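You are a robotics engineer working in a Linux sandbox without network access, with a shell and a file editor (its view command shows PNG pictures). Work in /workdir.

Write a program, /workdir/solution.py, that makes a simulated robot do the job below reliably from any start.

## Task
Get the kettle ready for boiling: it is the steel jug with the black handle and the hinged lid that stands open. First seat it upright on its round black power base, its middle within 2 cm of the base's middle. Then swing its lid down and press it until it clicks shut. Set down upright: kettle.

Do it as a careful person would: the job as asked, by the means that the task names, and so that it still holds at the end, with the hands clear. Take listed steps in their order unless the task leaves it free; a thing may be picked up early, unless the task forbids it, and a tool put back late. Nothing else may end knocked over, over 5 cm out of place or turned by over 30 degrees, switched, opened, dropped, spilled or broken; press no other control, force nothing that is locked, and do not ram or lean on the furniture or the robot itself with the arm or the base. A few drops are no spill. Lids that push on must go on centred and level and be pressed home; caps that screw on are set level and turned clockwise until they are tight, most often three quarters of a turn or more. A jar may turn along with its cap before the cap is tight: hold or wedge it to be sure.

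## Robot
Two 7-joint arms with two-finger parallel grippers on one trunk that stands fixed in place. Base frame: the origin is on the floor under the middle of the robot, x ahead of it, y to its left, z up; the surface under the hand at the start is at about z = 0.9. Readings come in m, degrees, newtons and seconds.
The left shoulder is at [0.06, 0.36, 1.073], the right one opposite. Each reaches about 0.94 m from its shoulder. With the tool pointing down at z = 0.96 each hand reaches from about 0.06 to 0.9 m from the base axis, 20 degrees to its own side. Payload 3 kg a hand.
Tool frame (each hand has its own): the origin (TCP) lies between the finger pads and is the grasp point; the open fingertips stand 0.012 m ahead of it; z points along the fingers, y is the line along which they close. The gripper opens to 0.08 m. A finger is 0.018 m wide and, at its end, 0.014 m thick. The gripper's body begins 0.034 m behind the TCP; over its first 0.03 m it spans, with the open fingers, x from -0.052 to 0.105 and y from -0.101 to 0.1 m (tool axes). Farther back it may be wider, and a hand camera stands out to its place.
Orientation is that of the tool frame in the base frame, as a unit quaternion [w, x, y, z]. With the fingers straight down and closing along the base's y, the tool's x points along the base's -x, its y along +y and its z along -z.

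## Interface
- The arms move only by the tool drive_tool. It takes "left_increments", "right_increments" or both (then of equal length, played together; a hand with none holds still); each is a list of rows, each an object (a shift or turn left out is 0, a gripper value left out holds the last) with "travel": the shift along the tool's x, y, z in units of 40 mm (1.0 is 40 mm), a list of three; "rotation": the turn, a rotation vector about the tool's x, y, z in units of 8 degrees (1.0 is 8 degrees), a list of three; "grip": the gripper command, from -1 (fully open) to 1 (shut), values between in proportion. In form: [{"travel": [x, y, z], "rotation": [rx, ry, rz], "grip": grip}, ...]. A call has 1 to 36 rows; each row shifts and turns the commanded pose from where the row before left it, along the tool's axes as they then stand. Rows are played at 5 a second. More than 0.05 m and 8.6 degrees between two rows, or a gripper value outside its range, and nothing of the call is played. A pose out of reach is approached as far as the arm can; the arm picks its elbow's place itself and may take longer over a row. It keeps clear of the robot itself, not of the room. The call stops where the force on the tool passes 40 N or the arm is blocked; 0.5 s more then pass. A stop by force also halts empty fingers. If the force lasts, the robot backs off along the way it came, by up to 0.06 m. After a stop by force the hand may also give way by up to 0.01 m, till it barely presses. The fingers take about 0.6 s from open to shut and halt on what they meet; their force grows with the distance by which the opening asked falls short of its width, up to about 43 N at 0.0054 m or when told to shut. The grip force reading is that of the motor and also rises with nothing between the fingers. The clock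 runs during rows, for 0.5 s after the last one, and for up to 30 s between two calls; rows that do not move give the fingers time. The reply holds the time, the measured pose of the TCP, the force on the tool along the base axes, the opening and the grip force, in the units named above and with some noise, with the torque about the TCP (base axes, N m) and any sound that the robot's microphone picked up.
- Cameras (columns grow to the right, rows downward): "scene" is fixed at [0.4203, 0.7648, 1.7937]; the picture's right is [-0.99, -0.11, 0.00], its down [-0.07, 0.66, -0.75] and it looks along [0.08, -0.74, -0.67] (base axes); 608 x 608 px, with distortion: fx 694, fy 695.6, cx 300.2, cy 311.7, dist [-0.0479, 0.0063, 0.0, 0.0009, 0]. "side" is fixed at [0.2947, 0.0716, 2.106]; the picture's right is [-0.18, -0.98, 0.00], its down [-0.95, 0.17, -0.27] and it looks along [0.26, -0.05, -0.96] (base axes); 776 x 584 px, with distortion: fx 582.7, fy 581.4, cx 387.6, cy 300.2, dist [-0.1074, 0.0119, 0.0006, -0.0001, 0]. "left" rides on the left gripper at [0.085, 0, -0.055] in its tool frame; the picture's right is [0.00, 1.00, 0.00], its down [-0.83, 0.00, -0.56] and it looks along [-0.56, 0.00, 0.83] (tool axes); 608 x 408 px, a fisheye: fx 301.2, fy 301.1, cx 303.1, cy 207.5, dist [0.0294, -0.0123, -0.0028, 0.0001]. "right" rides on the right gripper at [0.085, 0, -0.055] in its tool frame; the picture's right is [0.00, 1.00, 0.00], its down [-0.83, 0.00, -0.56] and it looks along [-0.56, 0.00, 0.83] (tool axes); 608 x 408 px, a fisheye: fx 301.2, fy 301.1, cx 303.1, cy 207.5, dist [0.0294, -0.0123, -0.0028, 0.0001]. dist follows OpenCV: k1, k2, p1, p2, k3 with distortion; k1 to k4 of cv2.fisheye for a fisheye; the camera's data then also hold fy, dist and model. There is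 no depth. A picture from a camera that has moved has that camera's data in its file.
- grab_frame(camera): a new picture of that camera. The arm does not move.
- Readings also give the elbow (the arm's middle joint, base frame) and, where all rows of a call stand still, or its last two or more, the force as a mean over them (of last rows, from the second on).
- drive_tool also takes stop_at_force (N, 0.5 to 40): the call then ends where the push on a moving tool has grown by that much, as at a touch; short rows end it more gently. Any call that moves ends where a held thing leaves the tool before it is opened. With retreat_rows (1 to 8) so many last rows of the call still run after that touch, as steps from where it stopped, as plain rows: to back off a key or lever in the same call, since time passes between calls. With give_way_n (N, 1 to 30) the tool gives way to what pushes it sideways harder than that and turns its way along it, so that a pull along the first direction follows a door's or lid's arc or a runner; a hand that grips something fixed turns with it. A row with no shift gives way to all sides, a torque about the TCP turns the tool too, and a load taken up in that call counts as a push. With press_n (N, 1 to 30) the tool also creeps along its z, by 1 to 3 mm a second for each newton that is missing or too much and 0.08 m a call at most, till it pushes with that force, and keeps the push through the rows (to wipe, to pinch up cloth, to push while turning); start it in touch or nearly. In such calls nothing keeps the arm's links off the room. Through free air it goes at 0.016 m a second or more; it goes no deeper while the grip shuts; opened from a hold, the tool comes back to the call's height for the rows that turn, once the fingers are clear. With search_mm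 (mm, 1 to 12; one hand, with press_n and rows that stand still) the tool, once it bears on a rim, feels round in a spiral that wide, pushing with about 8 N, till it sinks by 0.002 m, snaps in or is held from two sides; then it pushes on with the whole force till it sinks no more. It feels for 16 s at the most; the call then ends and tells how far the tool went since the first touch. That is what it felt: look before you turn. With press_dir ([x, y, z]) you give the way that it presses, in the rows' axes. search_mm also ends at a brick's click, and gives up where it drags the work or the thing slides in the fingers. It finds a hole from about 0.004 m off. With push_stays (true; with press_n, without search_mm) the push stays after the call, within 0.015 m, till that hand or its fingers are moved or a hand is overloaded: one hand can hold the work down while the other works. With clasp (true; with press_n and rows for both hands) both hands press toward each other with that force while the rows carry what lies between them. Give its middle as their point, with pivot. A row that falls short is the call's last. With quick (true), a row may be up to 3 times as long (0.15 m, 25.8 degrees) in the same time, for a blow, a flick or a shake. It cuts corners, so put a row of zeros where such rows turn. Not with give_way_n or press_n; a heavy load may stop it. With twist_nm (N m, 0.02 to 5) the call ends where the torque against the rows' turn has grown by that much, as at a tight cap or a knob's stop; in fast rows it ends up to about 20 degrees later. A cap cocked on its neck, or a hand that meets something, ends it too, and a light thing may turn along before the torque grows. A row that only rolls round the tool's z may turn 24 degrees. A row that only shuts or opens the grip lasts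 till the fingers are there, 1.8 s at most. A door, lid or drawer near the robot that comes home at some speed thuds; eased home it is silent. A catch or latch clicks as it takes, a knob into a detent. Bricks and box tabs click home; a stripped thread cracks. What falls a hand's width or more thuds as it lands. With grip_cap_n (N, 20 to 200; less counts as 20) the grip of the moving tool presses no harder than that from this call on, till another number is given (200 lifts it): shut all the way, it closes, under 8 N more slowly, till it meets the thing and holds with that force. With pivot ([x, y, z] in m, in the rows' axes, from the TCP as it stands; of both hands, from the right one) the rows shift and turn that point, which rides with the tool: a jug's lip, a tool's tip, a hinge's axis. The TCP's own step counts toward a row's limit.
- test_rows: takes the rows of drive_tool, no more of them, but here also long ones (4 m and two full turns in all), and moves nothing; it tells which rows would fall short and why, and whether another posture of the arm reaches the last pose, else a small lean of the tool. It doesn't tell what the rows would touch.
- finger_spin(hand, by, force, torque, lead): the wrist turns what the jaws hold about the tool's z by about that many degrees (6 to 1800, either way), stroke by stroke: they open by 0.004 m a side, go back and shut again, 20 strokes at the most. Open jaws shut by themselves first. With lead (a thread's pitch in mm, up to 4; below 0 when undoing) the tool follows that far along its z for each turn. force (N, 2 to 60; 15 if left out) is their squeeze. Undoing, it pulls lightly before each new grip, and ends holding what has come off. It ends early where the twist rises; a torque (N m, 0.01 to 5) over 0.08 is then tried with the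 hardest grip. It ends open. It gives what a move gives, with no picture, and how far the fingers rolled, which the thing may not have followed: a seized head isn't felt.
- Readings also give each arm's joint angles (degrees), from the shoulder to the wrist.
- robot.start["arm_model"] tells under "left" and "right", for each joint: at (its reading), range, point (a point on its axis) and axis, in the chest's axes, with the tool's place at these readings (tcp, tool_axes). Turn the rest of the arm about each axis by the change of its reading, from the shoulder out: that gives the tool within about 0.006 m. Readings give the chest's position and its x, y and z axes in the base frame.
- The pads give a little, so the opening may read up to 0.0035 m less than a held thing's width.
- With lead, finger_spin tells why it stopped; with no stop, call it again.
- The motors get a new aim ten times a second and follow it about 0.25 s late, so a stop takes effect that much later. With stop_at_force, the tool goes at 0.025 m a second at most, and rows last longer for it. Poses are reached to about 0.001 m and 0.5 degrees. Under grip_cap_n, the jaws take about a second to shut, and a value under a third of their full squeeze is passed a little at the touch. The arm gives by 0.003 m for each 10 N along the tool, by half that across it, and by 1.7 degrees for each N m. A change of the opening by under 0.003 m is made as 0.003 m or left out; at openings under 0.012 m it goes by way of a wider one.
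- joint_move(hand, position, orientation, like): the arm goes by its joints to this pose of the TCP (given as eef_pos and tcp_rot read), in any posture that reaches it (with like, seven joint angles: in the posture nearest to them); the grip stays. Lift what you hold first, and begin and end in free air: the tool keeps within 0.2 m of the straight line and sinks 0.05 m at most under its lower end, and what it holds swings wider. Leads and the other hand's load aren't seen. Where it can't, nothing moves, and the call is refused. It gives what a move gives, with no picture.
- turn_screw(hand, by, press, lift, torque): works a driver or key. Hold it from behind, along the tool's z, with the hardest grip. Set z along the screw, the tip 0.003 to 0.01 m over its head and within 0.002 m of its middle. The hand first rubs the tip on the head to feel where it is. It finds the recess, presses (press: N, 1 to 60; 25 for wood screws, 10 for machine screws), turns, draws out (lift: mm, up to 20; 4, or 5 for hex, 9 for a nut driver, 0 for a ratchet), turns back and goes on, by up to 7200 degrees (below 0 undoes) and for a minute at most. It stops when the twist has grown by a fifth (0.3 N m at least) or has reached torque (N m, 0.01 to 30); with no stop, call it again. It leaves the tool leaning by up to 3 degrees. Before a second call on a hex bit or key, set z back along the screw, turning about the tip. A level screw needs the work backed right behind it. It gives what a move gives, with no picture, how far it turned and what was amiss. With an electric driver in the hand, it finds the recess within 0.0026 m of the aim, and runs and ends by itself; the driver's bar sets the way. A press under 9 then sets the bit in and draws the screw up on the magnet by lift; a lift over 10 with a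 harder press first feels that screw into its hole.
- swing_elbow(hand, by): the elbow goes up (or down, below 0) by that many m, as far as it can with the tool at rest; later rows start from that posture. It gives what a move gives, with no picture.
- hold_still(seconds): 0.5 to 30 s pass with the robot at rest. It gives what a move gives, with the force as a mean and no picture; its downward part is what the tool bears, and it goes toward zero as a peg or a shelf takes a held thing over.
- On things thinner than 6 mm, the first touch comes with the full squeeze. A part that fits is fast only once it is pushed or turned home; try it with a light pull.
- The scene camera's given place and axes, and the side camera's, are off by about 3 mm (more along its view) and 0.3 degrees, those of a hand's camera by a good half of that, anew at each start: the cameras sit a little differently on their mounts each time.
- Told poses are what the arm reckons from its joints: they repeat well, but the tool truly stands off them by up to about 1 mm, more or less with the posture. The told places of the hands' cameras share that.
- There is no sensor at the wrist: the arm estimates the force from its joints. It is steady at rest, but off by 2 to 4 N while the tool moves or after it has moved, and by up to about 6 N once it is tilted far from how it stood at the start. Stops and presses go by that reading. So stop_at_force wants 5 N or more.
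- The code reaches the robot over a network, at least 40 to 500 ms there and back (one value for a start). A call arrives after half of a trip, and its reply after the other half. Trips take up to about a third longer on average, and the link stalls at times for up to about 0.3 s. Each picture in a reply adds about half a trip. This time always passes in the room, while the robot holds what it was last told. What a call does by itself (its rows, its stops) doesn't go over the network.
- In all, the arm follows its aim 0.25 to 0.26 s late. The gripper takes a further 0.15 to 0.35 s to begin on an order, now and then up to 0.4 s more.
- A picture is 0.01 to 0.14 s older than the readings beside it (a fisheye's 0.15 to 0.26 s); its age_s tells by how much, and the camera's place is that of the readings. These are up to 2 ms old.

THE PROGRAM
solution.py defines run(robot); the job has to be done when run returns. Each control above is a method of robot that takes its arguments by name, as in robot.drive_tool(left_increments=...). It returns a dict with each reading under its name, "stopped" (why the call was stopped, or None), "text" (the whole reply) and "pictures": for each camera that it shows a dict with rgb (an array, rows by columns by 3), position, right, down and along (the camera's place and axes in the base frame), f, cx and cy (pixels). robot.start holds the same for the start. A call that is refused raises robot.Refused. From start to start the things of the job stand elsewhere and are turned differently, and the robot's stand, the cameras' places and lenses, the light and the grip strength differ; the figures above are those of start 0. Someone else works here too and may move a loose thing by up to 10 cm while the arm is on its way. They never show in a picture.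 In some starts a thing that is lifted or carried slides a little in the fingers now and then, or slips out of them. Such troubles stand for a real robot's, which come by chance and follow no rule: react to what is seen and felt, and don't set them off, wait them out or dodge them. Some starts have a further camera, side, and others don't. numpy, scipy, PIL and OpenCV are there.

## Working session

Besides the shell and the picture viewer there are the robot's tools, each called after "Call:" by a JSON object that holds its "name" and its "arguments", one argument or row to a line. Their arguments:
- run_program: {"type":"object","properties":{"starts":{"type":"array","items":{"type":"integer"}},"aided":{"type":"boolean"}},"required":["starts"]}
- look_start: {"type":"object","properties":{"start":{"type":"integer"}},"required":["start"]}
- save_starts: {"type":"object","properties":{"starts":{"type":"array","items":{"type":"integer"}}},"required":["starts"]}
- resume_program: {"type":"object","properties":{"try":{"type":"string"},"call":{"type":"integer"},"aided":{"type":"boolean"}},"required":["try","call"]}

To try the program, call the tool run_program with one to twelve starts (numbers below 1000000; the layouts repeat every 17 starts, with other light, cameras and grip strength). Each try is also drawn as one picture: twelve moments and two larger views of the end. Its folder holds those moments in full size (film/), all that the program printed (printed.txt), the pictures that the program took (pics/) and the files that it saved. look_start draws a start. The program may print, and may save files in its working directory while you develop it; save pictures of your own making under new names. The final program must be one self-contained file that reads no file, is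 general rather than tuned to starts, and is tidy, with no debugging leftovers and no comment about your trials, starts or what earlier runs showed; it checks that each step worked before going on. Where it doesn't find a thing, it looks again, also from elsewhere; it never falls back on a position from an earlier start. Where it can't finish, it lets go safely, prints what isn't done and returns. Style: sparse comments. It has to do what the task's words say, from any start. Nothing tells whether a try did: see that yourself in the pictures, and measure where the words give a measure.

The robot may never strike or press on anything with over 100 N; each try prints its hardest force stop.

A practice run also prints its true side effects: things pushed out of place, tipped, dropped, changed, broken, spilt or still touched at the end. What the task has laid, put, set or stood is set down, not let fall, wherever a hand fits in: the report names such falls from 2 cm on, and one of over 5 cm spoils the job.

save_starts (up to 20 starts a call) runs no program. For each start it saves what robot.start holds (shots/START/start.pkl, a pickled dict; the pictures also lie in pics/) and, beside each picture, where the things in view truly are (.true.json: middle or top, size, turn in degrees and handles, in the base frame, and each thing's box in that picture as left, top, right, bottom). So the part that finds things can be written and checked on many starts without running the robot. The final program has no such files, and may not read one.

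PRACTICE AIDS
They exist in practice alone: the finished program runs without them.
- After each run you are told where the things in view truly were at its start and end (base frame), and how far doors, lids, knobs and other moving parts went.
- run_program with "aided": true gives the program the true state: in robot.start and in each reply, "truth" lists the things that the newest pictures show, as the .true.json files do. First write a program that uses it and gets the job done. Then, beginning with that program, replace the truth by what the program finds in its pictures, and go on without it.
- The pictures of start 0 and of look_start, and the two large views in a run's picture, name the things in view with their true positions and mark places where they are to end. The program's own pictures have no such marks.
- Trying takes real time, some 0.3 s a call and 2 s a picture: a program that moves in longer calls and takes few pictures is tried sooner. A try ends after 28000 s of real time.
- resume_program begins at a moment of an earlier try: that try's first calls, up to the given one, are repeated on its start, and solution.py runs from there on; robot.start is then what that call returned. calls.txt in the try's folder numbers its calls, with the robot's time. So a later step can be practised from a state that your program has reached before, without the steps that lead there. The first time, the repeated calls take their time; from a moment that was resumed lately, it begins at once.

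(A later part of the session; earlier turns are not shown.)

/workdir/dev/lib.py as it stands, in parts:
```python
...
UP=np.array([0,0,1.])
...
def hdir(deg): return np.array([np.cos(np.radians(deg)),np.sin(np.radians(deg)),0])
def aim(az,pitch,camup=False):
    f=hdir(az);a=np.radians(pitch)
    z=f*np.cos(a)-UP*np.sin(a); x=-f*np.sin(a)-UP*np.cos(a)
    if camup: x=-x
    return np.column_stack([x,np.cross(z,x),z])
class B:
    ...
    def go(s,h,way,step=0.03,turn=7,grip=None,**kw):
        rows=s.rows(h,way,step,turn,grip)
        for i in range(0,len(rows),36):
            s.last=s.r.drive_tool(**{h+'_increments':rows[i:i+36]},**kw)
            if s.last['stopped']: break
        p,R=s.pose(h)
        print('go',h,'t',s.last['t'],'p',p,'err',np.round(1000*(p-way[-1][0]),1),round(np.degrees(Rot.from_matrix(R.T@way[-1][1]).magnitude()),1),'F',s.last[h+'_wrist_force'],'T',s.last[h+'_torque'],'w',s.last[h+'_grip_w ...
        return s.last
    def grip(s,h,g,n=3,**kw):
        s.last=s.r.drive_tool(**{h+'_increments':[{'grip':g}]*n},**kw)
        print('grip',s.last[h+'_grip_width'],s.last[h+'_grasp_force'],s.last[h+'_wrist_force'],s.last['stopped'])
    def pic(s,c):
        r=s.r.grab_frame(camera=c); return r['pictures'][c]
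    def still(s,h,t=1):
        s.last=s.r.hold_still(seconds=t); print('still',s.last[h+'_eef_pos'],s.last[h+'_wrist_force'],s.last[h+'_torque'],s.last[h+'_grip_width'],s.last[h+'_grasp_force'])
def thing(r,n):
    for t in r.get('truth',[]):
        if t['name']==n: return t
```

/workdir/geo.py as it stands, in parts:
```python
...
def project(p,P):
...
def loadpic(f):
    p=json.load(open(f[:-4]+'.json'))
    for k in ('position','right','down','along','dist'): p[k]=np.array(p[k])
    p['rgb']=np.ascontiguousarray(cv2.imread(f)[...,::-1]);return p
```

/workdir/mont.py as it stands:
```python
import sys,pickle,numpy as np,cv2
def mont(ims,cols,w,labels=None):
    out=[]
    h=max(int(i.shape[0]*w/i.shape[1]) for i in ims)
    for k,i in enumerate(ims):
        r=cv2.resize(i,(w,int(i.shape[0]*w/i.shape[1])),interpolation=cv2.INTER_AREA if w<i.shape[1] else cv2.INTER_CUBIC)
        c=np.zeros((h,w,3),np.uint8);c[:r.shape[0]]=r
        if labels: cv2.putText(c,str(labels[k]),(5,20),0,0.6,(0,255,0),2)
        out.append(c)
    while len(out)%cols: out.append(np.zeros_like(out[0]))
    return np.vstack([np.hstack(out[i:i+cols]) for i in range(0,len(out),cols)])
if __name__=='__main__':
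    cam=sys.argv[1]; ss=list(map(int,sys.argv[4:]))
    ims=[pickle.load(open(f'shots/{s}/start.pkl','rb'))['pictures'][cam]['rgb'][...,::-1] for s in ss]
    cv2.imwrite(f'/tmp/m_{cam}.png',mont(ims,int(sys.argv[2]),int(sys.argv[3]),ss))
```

Call:
{"name": "run_program", "arguments": {
  "starts": [0],
  "aided": true
}}

```text
start 0: the program ran to its end; ended at 50 s after 28 calls; force stops 0; side effects: none; picture: runs/002_start0/film.png
truly, at the start (base frame, m): kettle middle [0.49, 0.149, 0.998], turned -90.0 degrees; kettle base middle [0.868, -0.157, 0.911], turned -132.0 degrees; kettle lid middle [0.491, 0.128, 1.156], turned to 82.0 degrees (shut 0.0, open 82.0); snaps glass middle [0.802, 0.301, 1.509], turned -90.0 degrees; snaps glass middle [0.804, 0.371, 1.509], turned -87.0 degrees; snaps glass middle [0.8, 0.09, 1.509], turned -92.0 degrees; snaps glass middle [0.801, 0.233, 1.509], turned -84.0 degrees; snaps glass middle [0.799, 0.44, 1.509], turned -98.0 degrees
truly, at the end (base frame, m): kettle middle [0.49, 0.149, 0.998], turned -91.0 degrees; kettle base middle [0.868, -0.157, 0.911], turned -132.0 degrees; kettle lid middle [0.491, 0.127, 1.156], turned to 81.9 degrees (shut 0.0, open 82.0); kettle switch middle [0.394, 0.126, 0.922], turned to 0.0 degrees (shut 0.0, open 14.0); vacuum jug stopper middle [0.8, 0.205, 1.128], turned -90.0 degrees; vacuum jug middle [0.8, 0.228, 1.008], turned -90.0 degrees; dishwasher dial middle [0.385, 0.248, 0.818], turned to 0.0 degrees (shut 0.0, open 120.0)
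truly, parts that move: kettle lid turns from 0 (shut) to 82 (open) degrees: 82 at the start, 81.6 to 82 on the way, 81.9 at the end; kettle switch turns from 0 (shut) to 14 (open) degrees: 0 at the start, 0 to 0 on the way, 0 at the end; dishwasher dial turns from 0 (shut) to 120 (open) degrees: 0 at the start, 0 to 0 on the way, 0 at the end; dishwasher power button slides from 0 (shut) to 4 (open) mm: -0 at the start, -0 to -0 on the way, -0 at the end
4495, -0.1194, 1.1993]
right_tcp_rot: [0.161, -0.378, 0.909, 0.065]
right_wrist_force: [0.6, -0.5, -0.1]
right_torque: [-0.05, -0.04, 0.2]
right_grip_width: 0.0801
right_grasp_force: 0.0
right_joint angles: [27.9, -29.9, 1.9, 135.4, 7.2, 55.4, -18.6]
right_elbow: [-0.017, -0.3978, 1.3881]
right joints allow a turn about the tool's z of: [180.0, -240.0]
chest position: [0.0002, 0.0002, 1.0728]
chest axes: [[1.0, 0.0, 0.0], [0.0, 1.0, -0.0001], [0.0, 0.0001, 1.0]]
go right t 7.6 p [ 0.4906 -0.0549  1.1204] err [ 0.6 -0.2  0.4] 0.3 F [-0.5, -0.8, -1.0] T [-0.03, -0.11, -0.01] w 0.0801 q [57.5, -15.5, -30.2, 135.7, 54.3, 46.0, -98.6] None []
go right t 9.9 p [0.4896 0.0058 1.0688] err [-0.4 -0.7  0.2] 0.3 F [0.2, -2.8, -1.0] T [0.09, -0.16, 0.07] w 0.0801 q [62.0, -4.9, -28.4, 132.7, 67.1, 41.6, -105.8] None []
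go left t 13.2 p [0.3204 0.2203 1.2994] err [ 0.4  0.3 -0.6] 0.3 F [0.5, -0.4, 0.1] T [0.14, 0.19, 0.03] w 0.0801 q [8.2, -51.7, 10.9, 129.6, 9.1, 91.5, -3.0] None []
go right t 17.2 p [0.49   0.0527 1.0303] err [0.  0.2 0.3] 0.3 F [0.4, -2.1, -2.0] T [0.19, -0.05, 0.11] w 0.0801 q [63.5, 4.0, -25.7, 128.3, 76.1, 40.0, -110.8] None []
still [0.49, 0.0525, 1.0303] [0.2, -2.1, -1.9] [0.18, -0.08, 0.09] 0.0801 0.0
grip 0.023 43.0 [0.1, -1.8, -2.1] None
still [0.49, 0.0525, 1.0303] [0.2, -2.6, -1.5] [-0.01, 0.23, 0.22] 0.023 43.3
go right t 28.6 p [0.4905 0.0521 1.0699] err [ 0.5 -0.4 -0.1] 0.4 F [0.4, 0.3, -11.0] T [-0.15, 0.01, 0.01] w 0.023 q [63.0, 0.0, -25.3, 127.7, 69.8, 40.4, -104.3] None []
still [0.4904, 0.052, 1.0698] [0.3, -0.6, -10.5] [-0.12, -0.07, -0.01] 0.023 43.2
{'name': 'kettle', 'centre': [0.491, 0.141, 1.018], 'size': [0.219, 0.156, 0.196], 'yaw': -90.0, 'tilt': 12, 'foot_top_z': [0.899, 1.138], 'handles': [[0.49, 0.053, 1.053]]}
still [0.4904, 0.052, 1.0698] [0.3, -0.4, -10.4] [-0.12, -0.05, -0.03] 0.023 43.1
{'name': 'kettle', 'centre': [0.491, 0.141, 1.018], 'size': [0.219, 0.156, 0.196], 'yaw': -90.0, 'tilt': 12, 'foot_top_z': [0.899, 1.138], 'handles': [[0.49, 0.053, 1.053]]}
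go right t 43.0 p [0.4891 0.052  1.0308] err [-0.9 -0.5  0.8] 0.9 F [-0.6, -2.8, -5.5] T [0.19, -0.15, 0.0] w 0.023 q [62.3, 3.8, -24.7, 128.7, 78.0, 40.0, -112.1] None []
still [0.4891, 0.0521, 1.031] [0.3, -1.3, -6.5] [0.2, -0.19, -0.06] 0.023 43.2
grip 0.0795 0.0 [0.2, -1.1, -0.8] None
go right t 49.3 p [ 0.4909 -0.0541  1.1206] err [0.9 0.6 0.6] 0.4 F [0.0, -0.2, -3.0] T [0.05, -0.05, -0.04] w 0.0795 q [58.4, -15.4, -31.2, 135.3, 53.8, 46.4, -98.3] None []
```

```bash
cd /workdir; ls runs runs/002_start0 runs/002_start0/pics; cat runs/002_start0/calls.txt | head -8; cat > rm.py <<'E'
import sys,glob,cv2,numpy as np
from mont import mont
d=sys.argv[1]; fs=sorted(glob.glob(f'runs/{d}*/pics/*.png'))
if len(sys.argv)>4: fs=[f for f in fs if any(a in f.split('/')[-1] for a in sys.argv[4:])]
ims=[(255*(cv2.imread(f)/255.)**0.7).astype(np.uint8) for f in fs]
cv2.imwrite('/tmp/c.png',mont(ims,int(sys.argv[2]),int(sys.argv[3]),[f.split('/')[-1][:-4] for f in fs]))
E
python3 rm.py 002 3 608 right left
```

```text
runs:
002_start0

runs/002_start0:
calls.txt
film
film.png
pics
printed.txt
solution.py

runs/002_start0/pics:
000_left.json
000_left.png
000_right.json
000_right.png
000_scene.json
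000_scene.png
000_side.json
000_side.png
003_right.json
003_right.png
006_right.json
006_right.png
008_right.json
008_right.png
011_left.json
011_left.png
013_right.json
013_right.png
018_right.json
018_right.png
020_left.json
020_left.png
024_right.json
024_right.png
025_left.json
025_left.png
026_scene.json
026_scene.png
029_scene.json
029_scene.png
035_right.json
035_right.png
1 1.6 s drive_tool
2 4.2 s drive_tool
3 4.7 s grab_frame
4 7.6 s drive_tool
5 8.1 s grab_frame
6 9.9 s drive_tool
7 10.3 s grab_frame
8 13.2 s drive_tool
```

View /tmp/c.png

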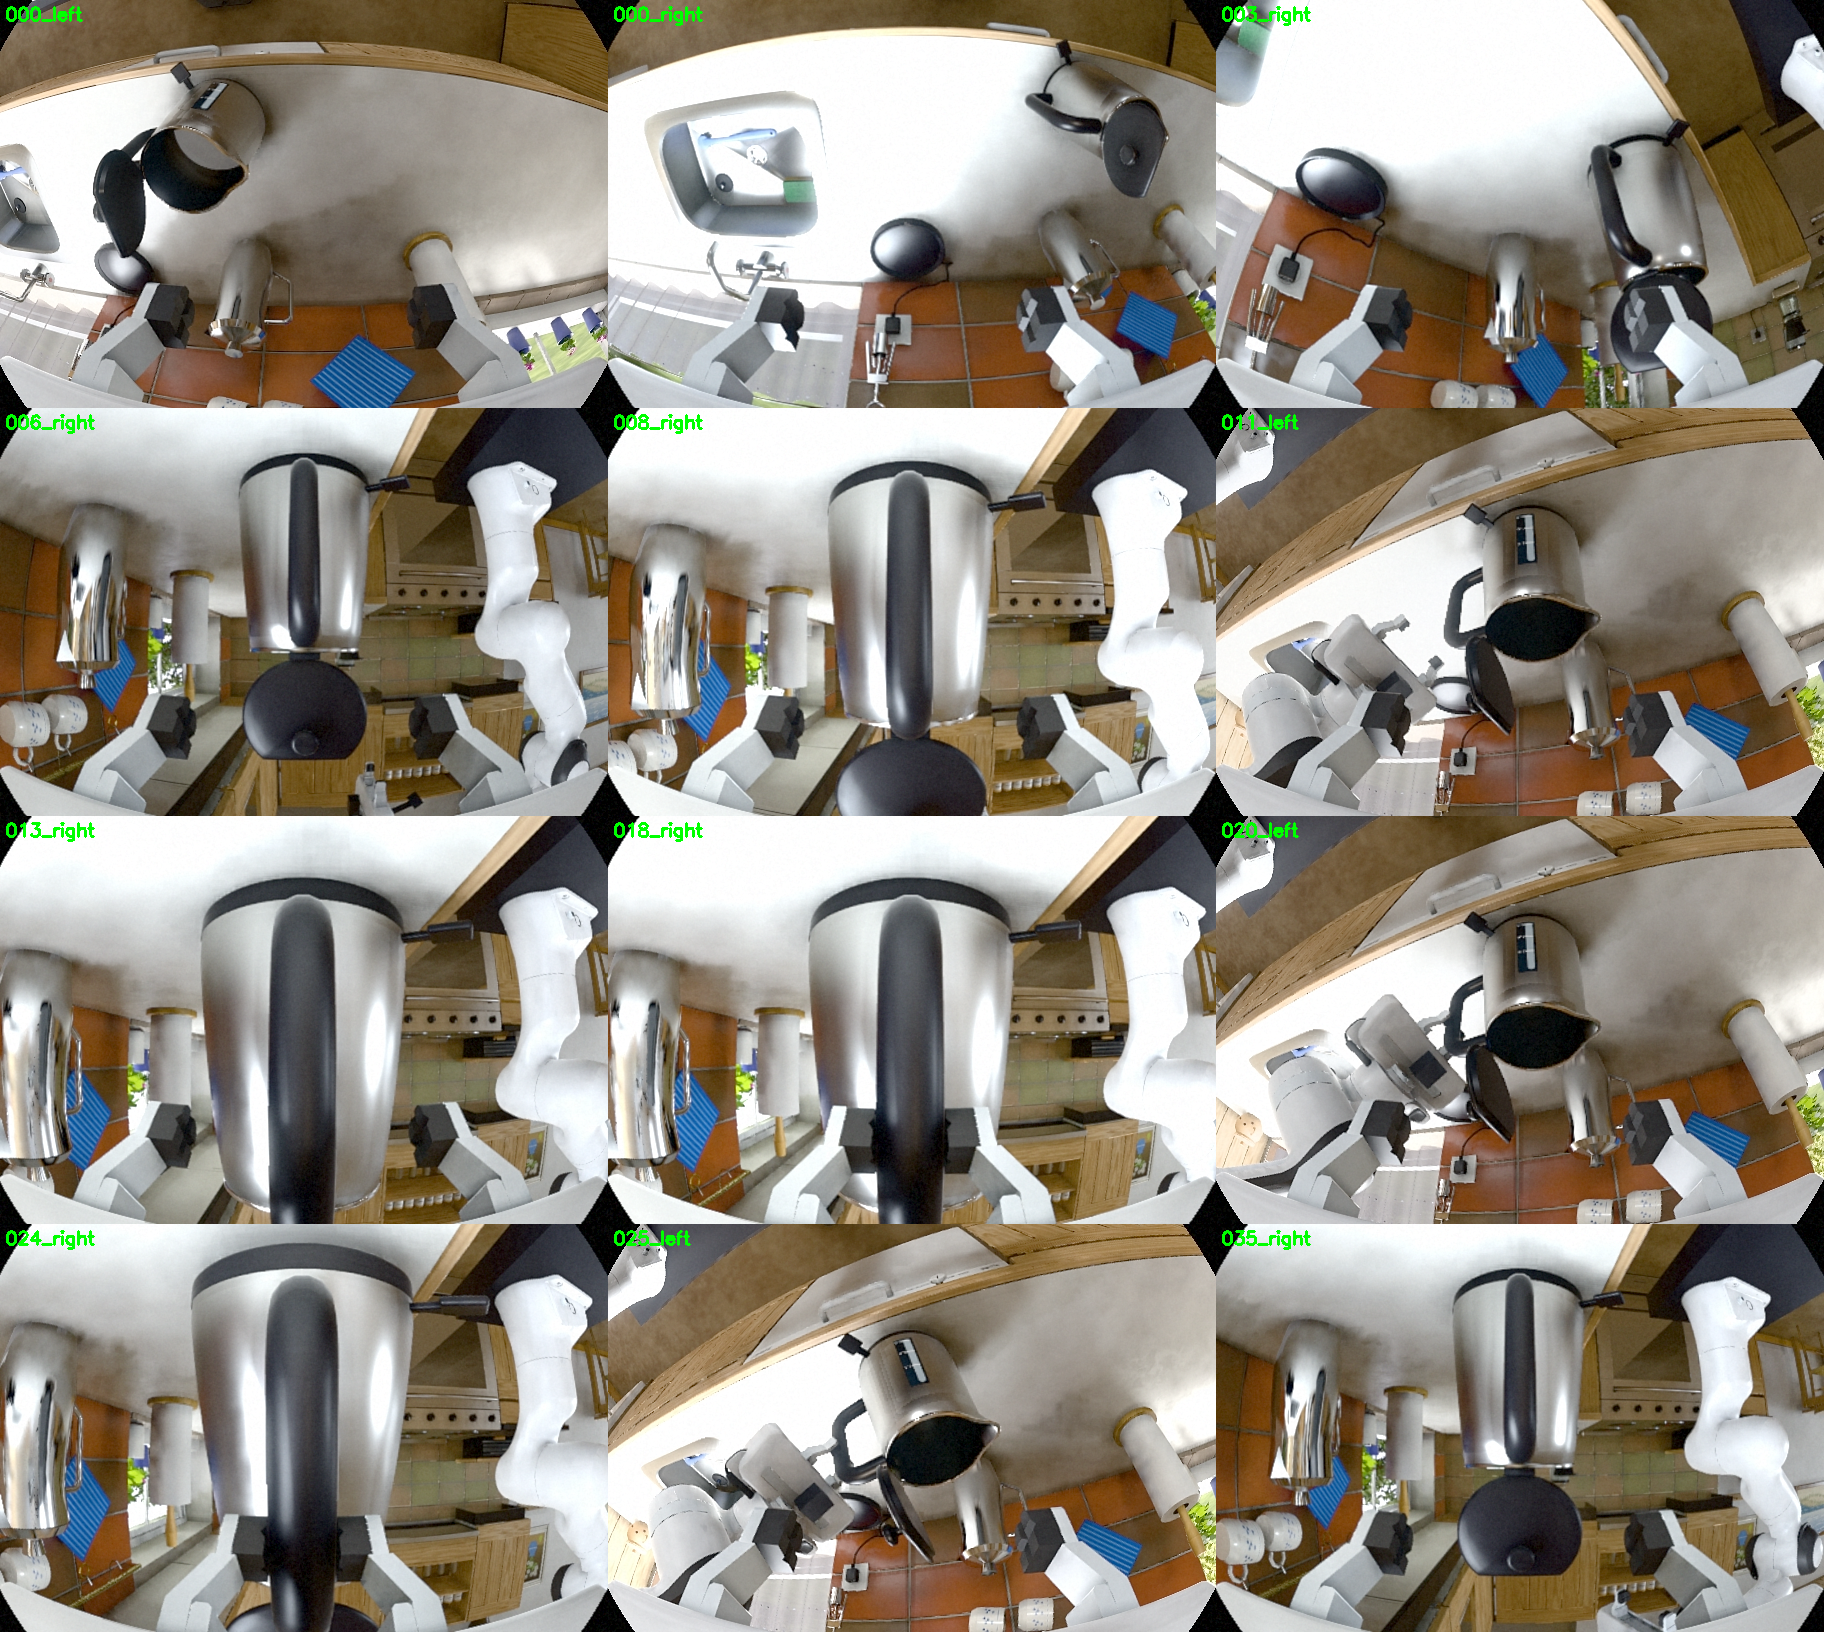

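```bash
cd /workdir; cat >> dev/lib.py <<'E'
def campose(at,az,tilt):
    R=aim(az,tilt+34.2); return np.asarray(at,float)-R@np.array([0.085,0,-0.055]),R
E
cat > dev/e2.py <<'E'
def run(robot):
    b=B(robot); h='right'
    k=thing(robot.start,'kettle'); c=np.array(k['centre'])+[0,0.0315,0]; c[2]=0.9
    b.go('left',[([0.35,0.42,1.36],aim(0,90))])
    b.go(h,[campose(c+[-0.35,-0.1,0.35],0,25)]); b.pic(h)
    b.go(h,[campose(c+[-0.27,-0.07,0.15],0,0)]); b.pic(h)
    b.go(h,[campose(c+[-0.2,-0.11,0.12],0,0)]); b.pic(h)
    b.go(h,[campose(c+[-0.22,-0.06,0.22],0,0)]); b.pic(h)
    b.go(h,[campose(c+[-0.22,-0.22,0.2],45,10)]); b.pic(h)
    b.go(h,[campose(c+[-0.05,-0.3,0.2],80,10)]); b.pic(h)
    b.go(h,[campose(c+[-0.3,-0.3,0.3],10,-10)]); b.pic(h)
    b.go(h,[campose(c+[-0.3,-0.5,0.3],20,-10)]); b.pic(h)
    b.go(h,[campose(c+[-0.05,-0.3,0.18],0,30)]); b.pic(h)
    b.go('left',[campose(c+[-0.25,0.1,0.35],-20,30)]); b.pic('left')
    b.go('left',[campose(c+[-0.25,0.1,0.2],-30,0)]); b.pic('left')
E
cat dev/lib.py dev/e2.py > solution.py
```

```text
(no output)
```

Call:
{"name": "run_program", "arguments": {
  "starts": [1],
  "aided": true
}}

```text
start 1: the program ran to its end; ended at 30 s after 23 calls; force stops 0; side effects: none; picture: runs/003_start1/film.png
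truly, at the start (base frame, m): kettle middle [0.702, -0.012, 0.998], turned -90.0 degrees; kettle base middle [0.833, -0.274, 0.911], turned 117.0 degrees; kettle lid middle [0.703, -0.034, 1.156], turned to 82.0 degrees (shut 0.0, open 82.0); snaps glass middle [0.851, 0.133, 1.509], turned -84.0 degrees; snaps glass middle [0.852, 0.201, 1.509], turned -90.0 degrees; snaps glass middle [0.854, 0.058, 1.509], turned -104.0 degrees; snaps glass middle [0.85, -0.01, 1.509], turned -92.0 degrees
truly, at the end (base frame, m): kettle middle [0.702, -0.012, 0.998], turned -90.0 degrees; kettle base middle [0.833, -0.274, 0.911], turned 117.0 degrees; kettle lid middle [0.703, -0.034, 1.156], turned to 82.0 degrees (shut 0.0, open 82.0); kettle switch middle [0.605, -0.036, 0.922], turned to 0.0 degrees (shut 0.0, open 14.0); left corkscrew wing middle [0.987, -0.288, 1.168], turned to -0.0 degrees (shut 0.0, open 130.0); corkscrew frame middle [0.987, -0.31, 1.166], slid to -0.0 (shut 0.0, open 0.03); right corkscrew wing middle [0.987, -0.332, 1.168], turned to -0.0 degrees (shut 0.0, open 130.0); kettle base cord middle [0.98, -0.302, 0.929]; kettle base plug middle [1.03, -0.29, 1.06], turned -90.0 degrees; corkscrew middle [0.987, -0.31, 1.206], turned -90.0 degrees; vacuum jug stopper middle [0.85, 0.105, 1.128], turned -90.0 degrees; vacuum jug middle [0.85, 0.128, 1.008], turned -90.0 degrees; sixth sliding hook middle [0.997, -0.13, 1.317], slid to 0.0 (shut -0.025, open 0.025); hot tap middle [0.965, -0.576, 0.945], turned to 0.0 degrees (shut 0.0, open 90.0); tap spout middle [0.888, -0.64, 1.062], turned to 0.0 degrees (shut -50.0, open 50.0); sponge middle [0.83, -0.55, 0.768]
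truly, parts that move: kettle lid turns from 0 (shut) to 82 (open) degrees: 82 at the start, 82 to 82 on the way, 82 at the end; kettle switch turns from 0 (shut) to 14 (open) degrees: 0 at the start, 0 to 0 on the way, 0 at the end; dishwasher dial turns from 0 (shut) to 120 (open) degrees: 0 at the start, 0 to 0 on the way, 0 at the end; left corkscrew wing turns from 0 (shut) to 130 (open) degrees: -0 at the start, -0 to -0 on the way, -0 at the end; corkscrew frame slides from 0 (shut) to 30 (open) mm: -0 at the start, -0 to -0 on the way, -0 at the end; right corkscrew wing turns from 0 (shut) to 130 (open) degrees: -0 at the start, -0 to -0 on the way, -0 at the end; seventh sliding hook slides from -25 (shut) to 25 (open) mm: 0 at the start, 0 to 0 on the way, 0 at the end; fifth sliding hook slides from -25 (shut) to 25 (open) mm: 0 at the start, 0 to 0 on the way, 0 at the end
go left t 2.8 p [0.3502 0.4194 1.3588] err [ 0.2 -0.6 -1.2] 0.1 F [0.0, 0.5, -0.3] T [-0.22, -0.15, 0.11] w 0.0801 q [14.7, -40.7, -13.7, 110.8, -9.2, 108.8, 1.2] None []
go right t 4.9 p [ 0.453  -0.0806  1.2462] err [-0.2 -0.1 -0.1] 0.3 F [0.2, -1.7, 1.7] T [0.08, -0.04, 0.06] w 0.0801 q [7.2, -32.0, 27.5, 129.9, -3.3, 53.4, 35.9] None []
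go right t 6.9 p [ 0.5259 -0.0519  1.0899] err [ 0.6 -1.4  0.5] 0.3 F [1.3, -2.7, 0.0] T [0.19, -0.13, 0.16] w 0.0801 q [-40.0, -34.8, 70.6, 144.2, -33.9, 1.2, 75.1] None []
go right t 8.4 p [ 0.595  -0.0887  1.0596] err [-0.3  1.8  0.2] 0.2 F [0.5, -1.8, 1.5] T [-0.04, 0.05, 0.17] w 0.0801 q [-65.4, -35.0, 85.9, 138.9, -35.5, -9.4, 74.2] None []
go right t 10.2 p [ 0.5755 -0.0403  1.1592] err [ 0.2  0.2 -0.2] 0.1 F [0.8, -2.5, 0.5] T [0.12, -0.08, 0.05] w 0.0801 q [-41.3, -25.5, 68.8, 132.2, -32.7, 10.5, 66.0] None []
go right t 12.7 p [ 0.5517 -0.131   1.1222] err [-0.1 -0.3 -0.4] 0.2 F [1.6, -1.5, -1.1] T [0.05, -0.04, 0.17] w 0.0801 q [67.3, -21.9, -41.6, 146.1, 13.0, 7.5, -35.0] None []
go right t 15.0 p [ 0.6695 -0.1837  1.1221] err [ 0.4 -0.4 -0.5] 0.3 F [-0.2, -0.5, 0.0] T [-0.15, -0.08, 0.1] w 0.0801 q [114.5, -31.7, -96.9, 112.3, 15.0, 45.8, -77.9] None []
go right t 18.0 p [ 0.486  -0.2649  1.2555] err [0.3 0.8 0.5] 0.3 F [1.3, -0.4, -1.0] T [0.04, -0.22, -0.08] w 0.0801 q [5.6, -46.3, 11.7, 160.8, 23.2, -0.6, -13.9] None []
go right t 20.3 p [ 0.4822 -0.4517  1.2555] err [ 0.3 -0.3  0.5] 0.5 F [0.8, -0.4, -1.1] T [0.0, -0.35, 0.01] w 0.0801 q [22.3, -56.7, -34.1, 156.8, 14.7, 14.8, -47.2] None []
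go right t 23.8 p [ 0.7528 -0.2812  1.066 ] err [ 0.3 -0.7 -1.5] 0.6 F [-0.5, -0.7, -0.5] T [-0.03, -0.39, -0.05] w 0.0801 q [17.5, 15.6, -11.3, 107.7, -0.5, 31.9, 7.8] None []
go left t 27.4 p [0.5469 0.0855 1.2371] err [ 0.5  0.4 -0.4] 0.3 F [0.6, 1.4, 0.8] T [-0.18, 0.12, 0.11] w 0.0801 q [24.5, -14.9, 5.5, 118.8, -4.0, 50.9, 12.0] None []
go left t 29.4 p [0.5335 0.0723 1.1386] err [ 0.7 -0.6 -0.8] 0.4 F [0.5, 0.4, -0.9] T [-0.11, -0.06, 0.11] w 0.0801 q [23.9, -13.6, 5.8, 149.2, -6.8, -11.8, 7.4] None []
```

```bash
cd /workdir; ls runs; python3 rm.py 003 3 608 _right _left
```

```text
002_start0
003_start1
```

View /tmp/c.png

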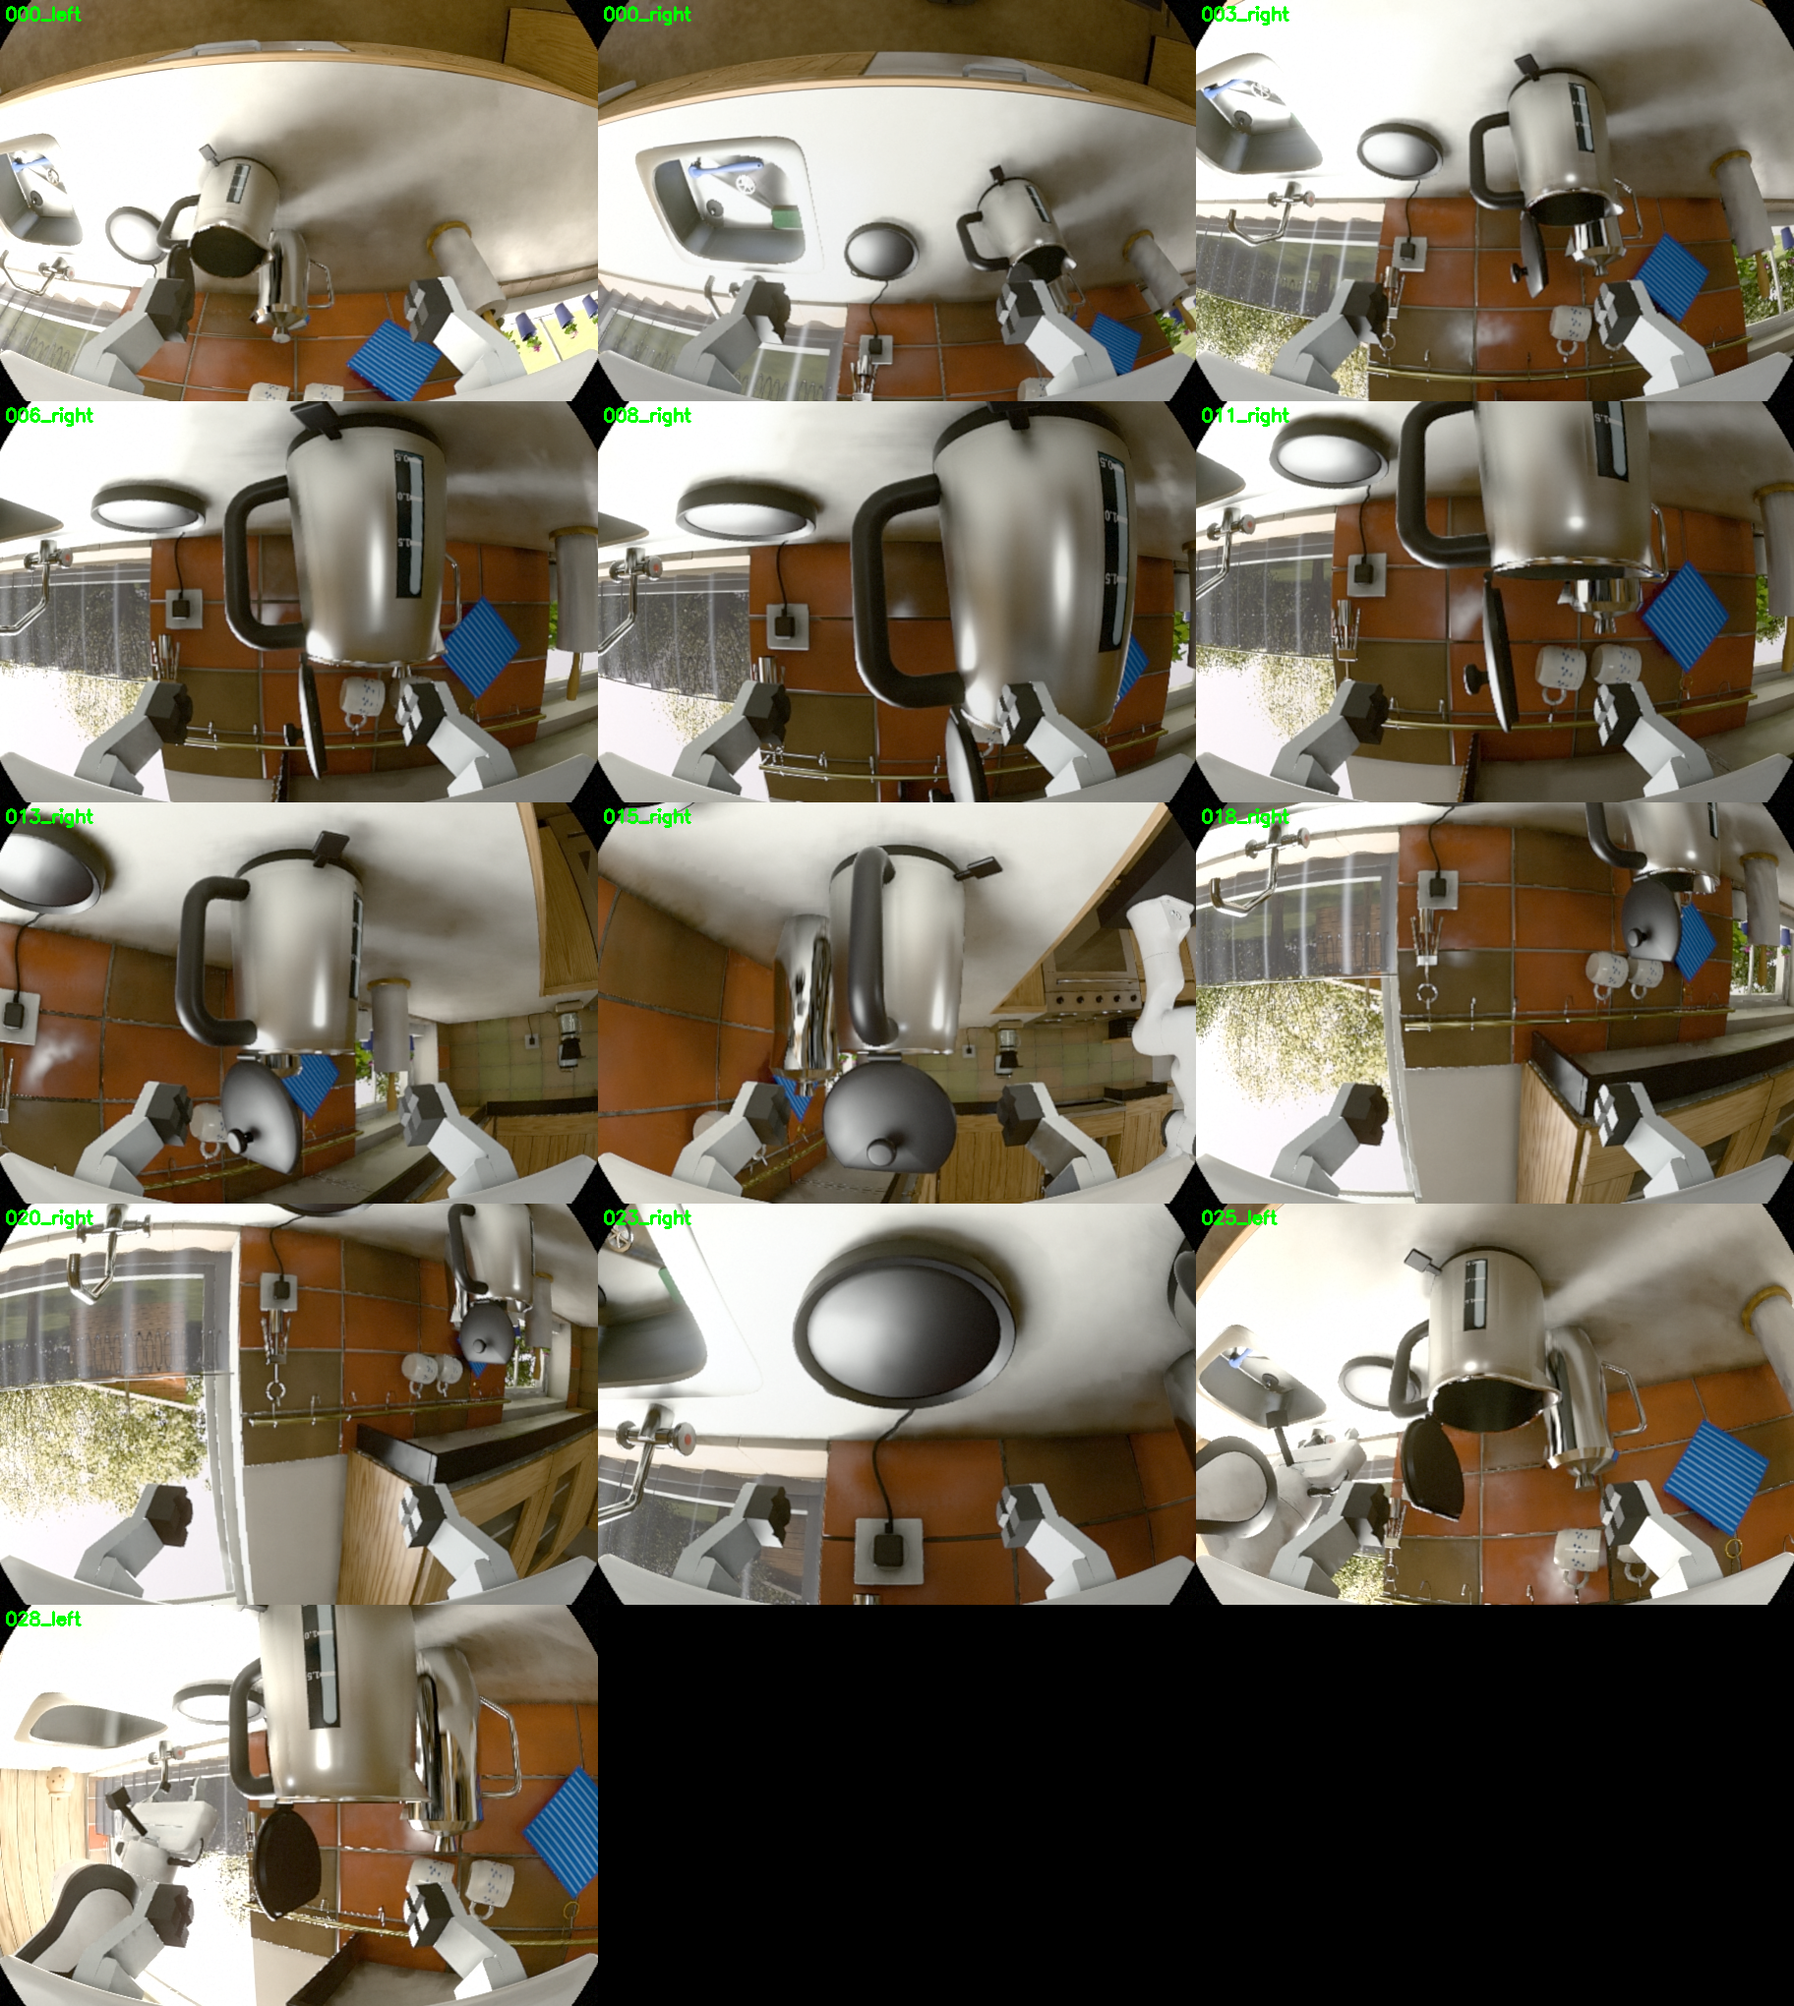

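```bash
cd /workdir; cat > rect.py <<'E'
from geo import *
ims=[]
for f in ['006','011','008']:
    p=loadpic(f'runs/003_start1/pics/{f}_right.png')
    res=0.0004
    Z,Rr=np.meshgrid(np.arange(0.33,-0.01,-res),np.arange(-0.10,0.16,res),indexing='ij')
    P=np.stack([np.full_like(Z,0.702),0.0192-Rr,0.9+Z],-1)
    uv=project(p,P).astype(np.float32)
    im=cv2.remap(p['rgb'],uv[...,0],uv[...,1],cv2.INTER_CUBIC)[...,::-1]
    im=(255*(im/255.)**0.55).astype(np.uint8).copy()
    for z in np.arange(0,0.33,0.02):
        y=int((0.33-z)/res); cv2.putText(im,f'{z*1000:.0f}',(0,y),0,0.45,(0,255,0),1)
        for r in np.arange(-0.1,0.16,0.02): cv2.circle(im,(int(round((r+0.1)/res)),y),2,(0,255,0),-1)
    for r in np.arange(-0.08,0.16,0.02): cv2.putText(im,f'{r*1000:.0f}',(int((r+0.1)/res)-10,15),0,0.45,(0,255,255),1)
    ims.append(im)
cv2.imwrite('/tmp/c.png',np.hstack(ims))
E
python3 rect.py
```

```text
(no output)
```

View /tmp/c.png

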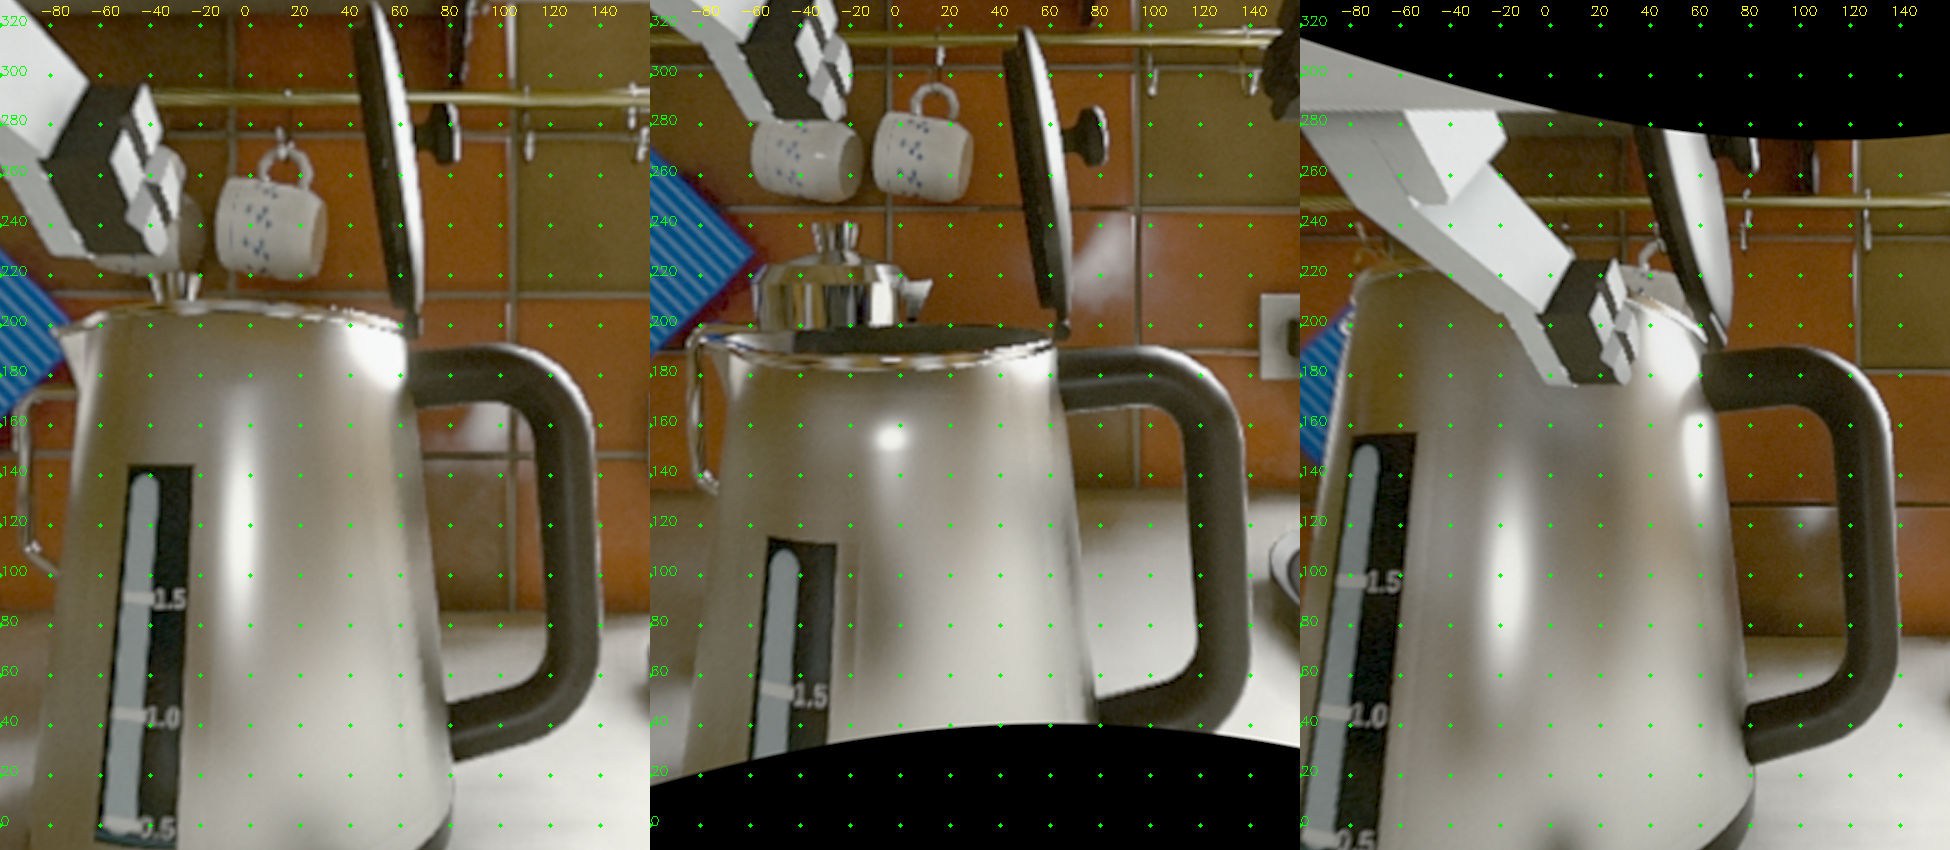

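```bash
cd /workdir; cat >> dev/lib.py <<'E'
def kpose(b,cam='left'):
    r=b.r.grab_frame(camera=cam); k=thing(r,'kettle'); l=thing(r,'kettle lid')
    if k is None:
        r=b.r.grab_frame(camera='scene'); k=thing(r,'kettle'); l=thing(r,'kettle lid')
    print('  KETTLE',k['centre'],'yaw',k['yaw'],'tilt',k['tilt'],'foot',k['foot_top_z'],k['handles'],l and (l['pivot'],l['axis'],l['now']))
    if l: ax=np.array(l['axis']); yaw=np.degrees(np.arctan2(-ax[0],ax[1]))
    yaw=k['yaw']
    c=np.array(k['centre'])-0.0312*hdir(yaw); c[2]=k['foot_top_z'][0]
    return c,yaw
def opening(w): return float(np.clip(1-w/0.04,-1,1))
def side(yaw,beta,phi=0,pitch=0):
    z=hdir(yaw+180-beta); x=hdir(yaw+90-beta); R=np.column_stack([x,np.cross(z,x),z])
    t=hdir(yaw+90)
    R=Rot.from_rotvec(np.cross(UP,z)*np.radians(pitch)).as_matrix()@R
    return Rot.from_rotvec(t*np.radians(phi)).as_matrix()@R
E
cat > dev/e3.py <<'E'
def run(robot):
    b=B(robot); h='right'
    c,yaw=kpose(b)
    b.go('left',[campose(c+[-0.27,0.14,0.33],-35,35)])
    for i,(beta,phi,pitch,r,z,t) in enumerate([(55,0,0,0.088,0.179,0),(65,0,0,0.088,0.179,0),(45,0,0,0.090,0.179,0),(55,15,0,0.09,0.179,0)]):
        print('=== ',beta,phi,pitch,r,z,t)
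        R=side(yaw,beta,phi,pitch); g=c+hdir(yaw)*r+UP*z-R[:,2]*t
        if i==0: b.go(h,[(g-R[:,2]*0.12+UP*0.1,R)])
        b.go(h,[(g-R[:,2]*0.07,R)],grip=opening(0.05))
        b.go(h,[(g,R)],step=0.01,stop_at_force=10)
        if b.last['stopped']:
            b.go(h,[(g-R[:,2]*0.07,R)]); continue
        b.grip(h,1,5); b.still(h)
        b.go(h,[(g+UP*0.05,R)],step=0.005); b.still(h,2); kpose(b)
        b.still(h,5); kpose(b,'right')
        b.go(h,[(g,R)],step=0.005)
        b.grip(h,opening(0.05),4)
        b.go(h,[(g-R[:,2]*0.07,R)]); c,yaw=kpose(b)
E
cat dev/lib.py dev/e3.py > solution.py
```

```text
(no output)
```

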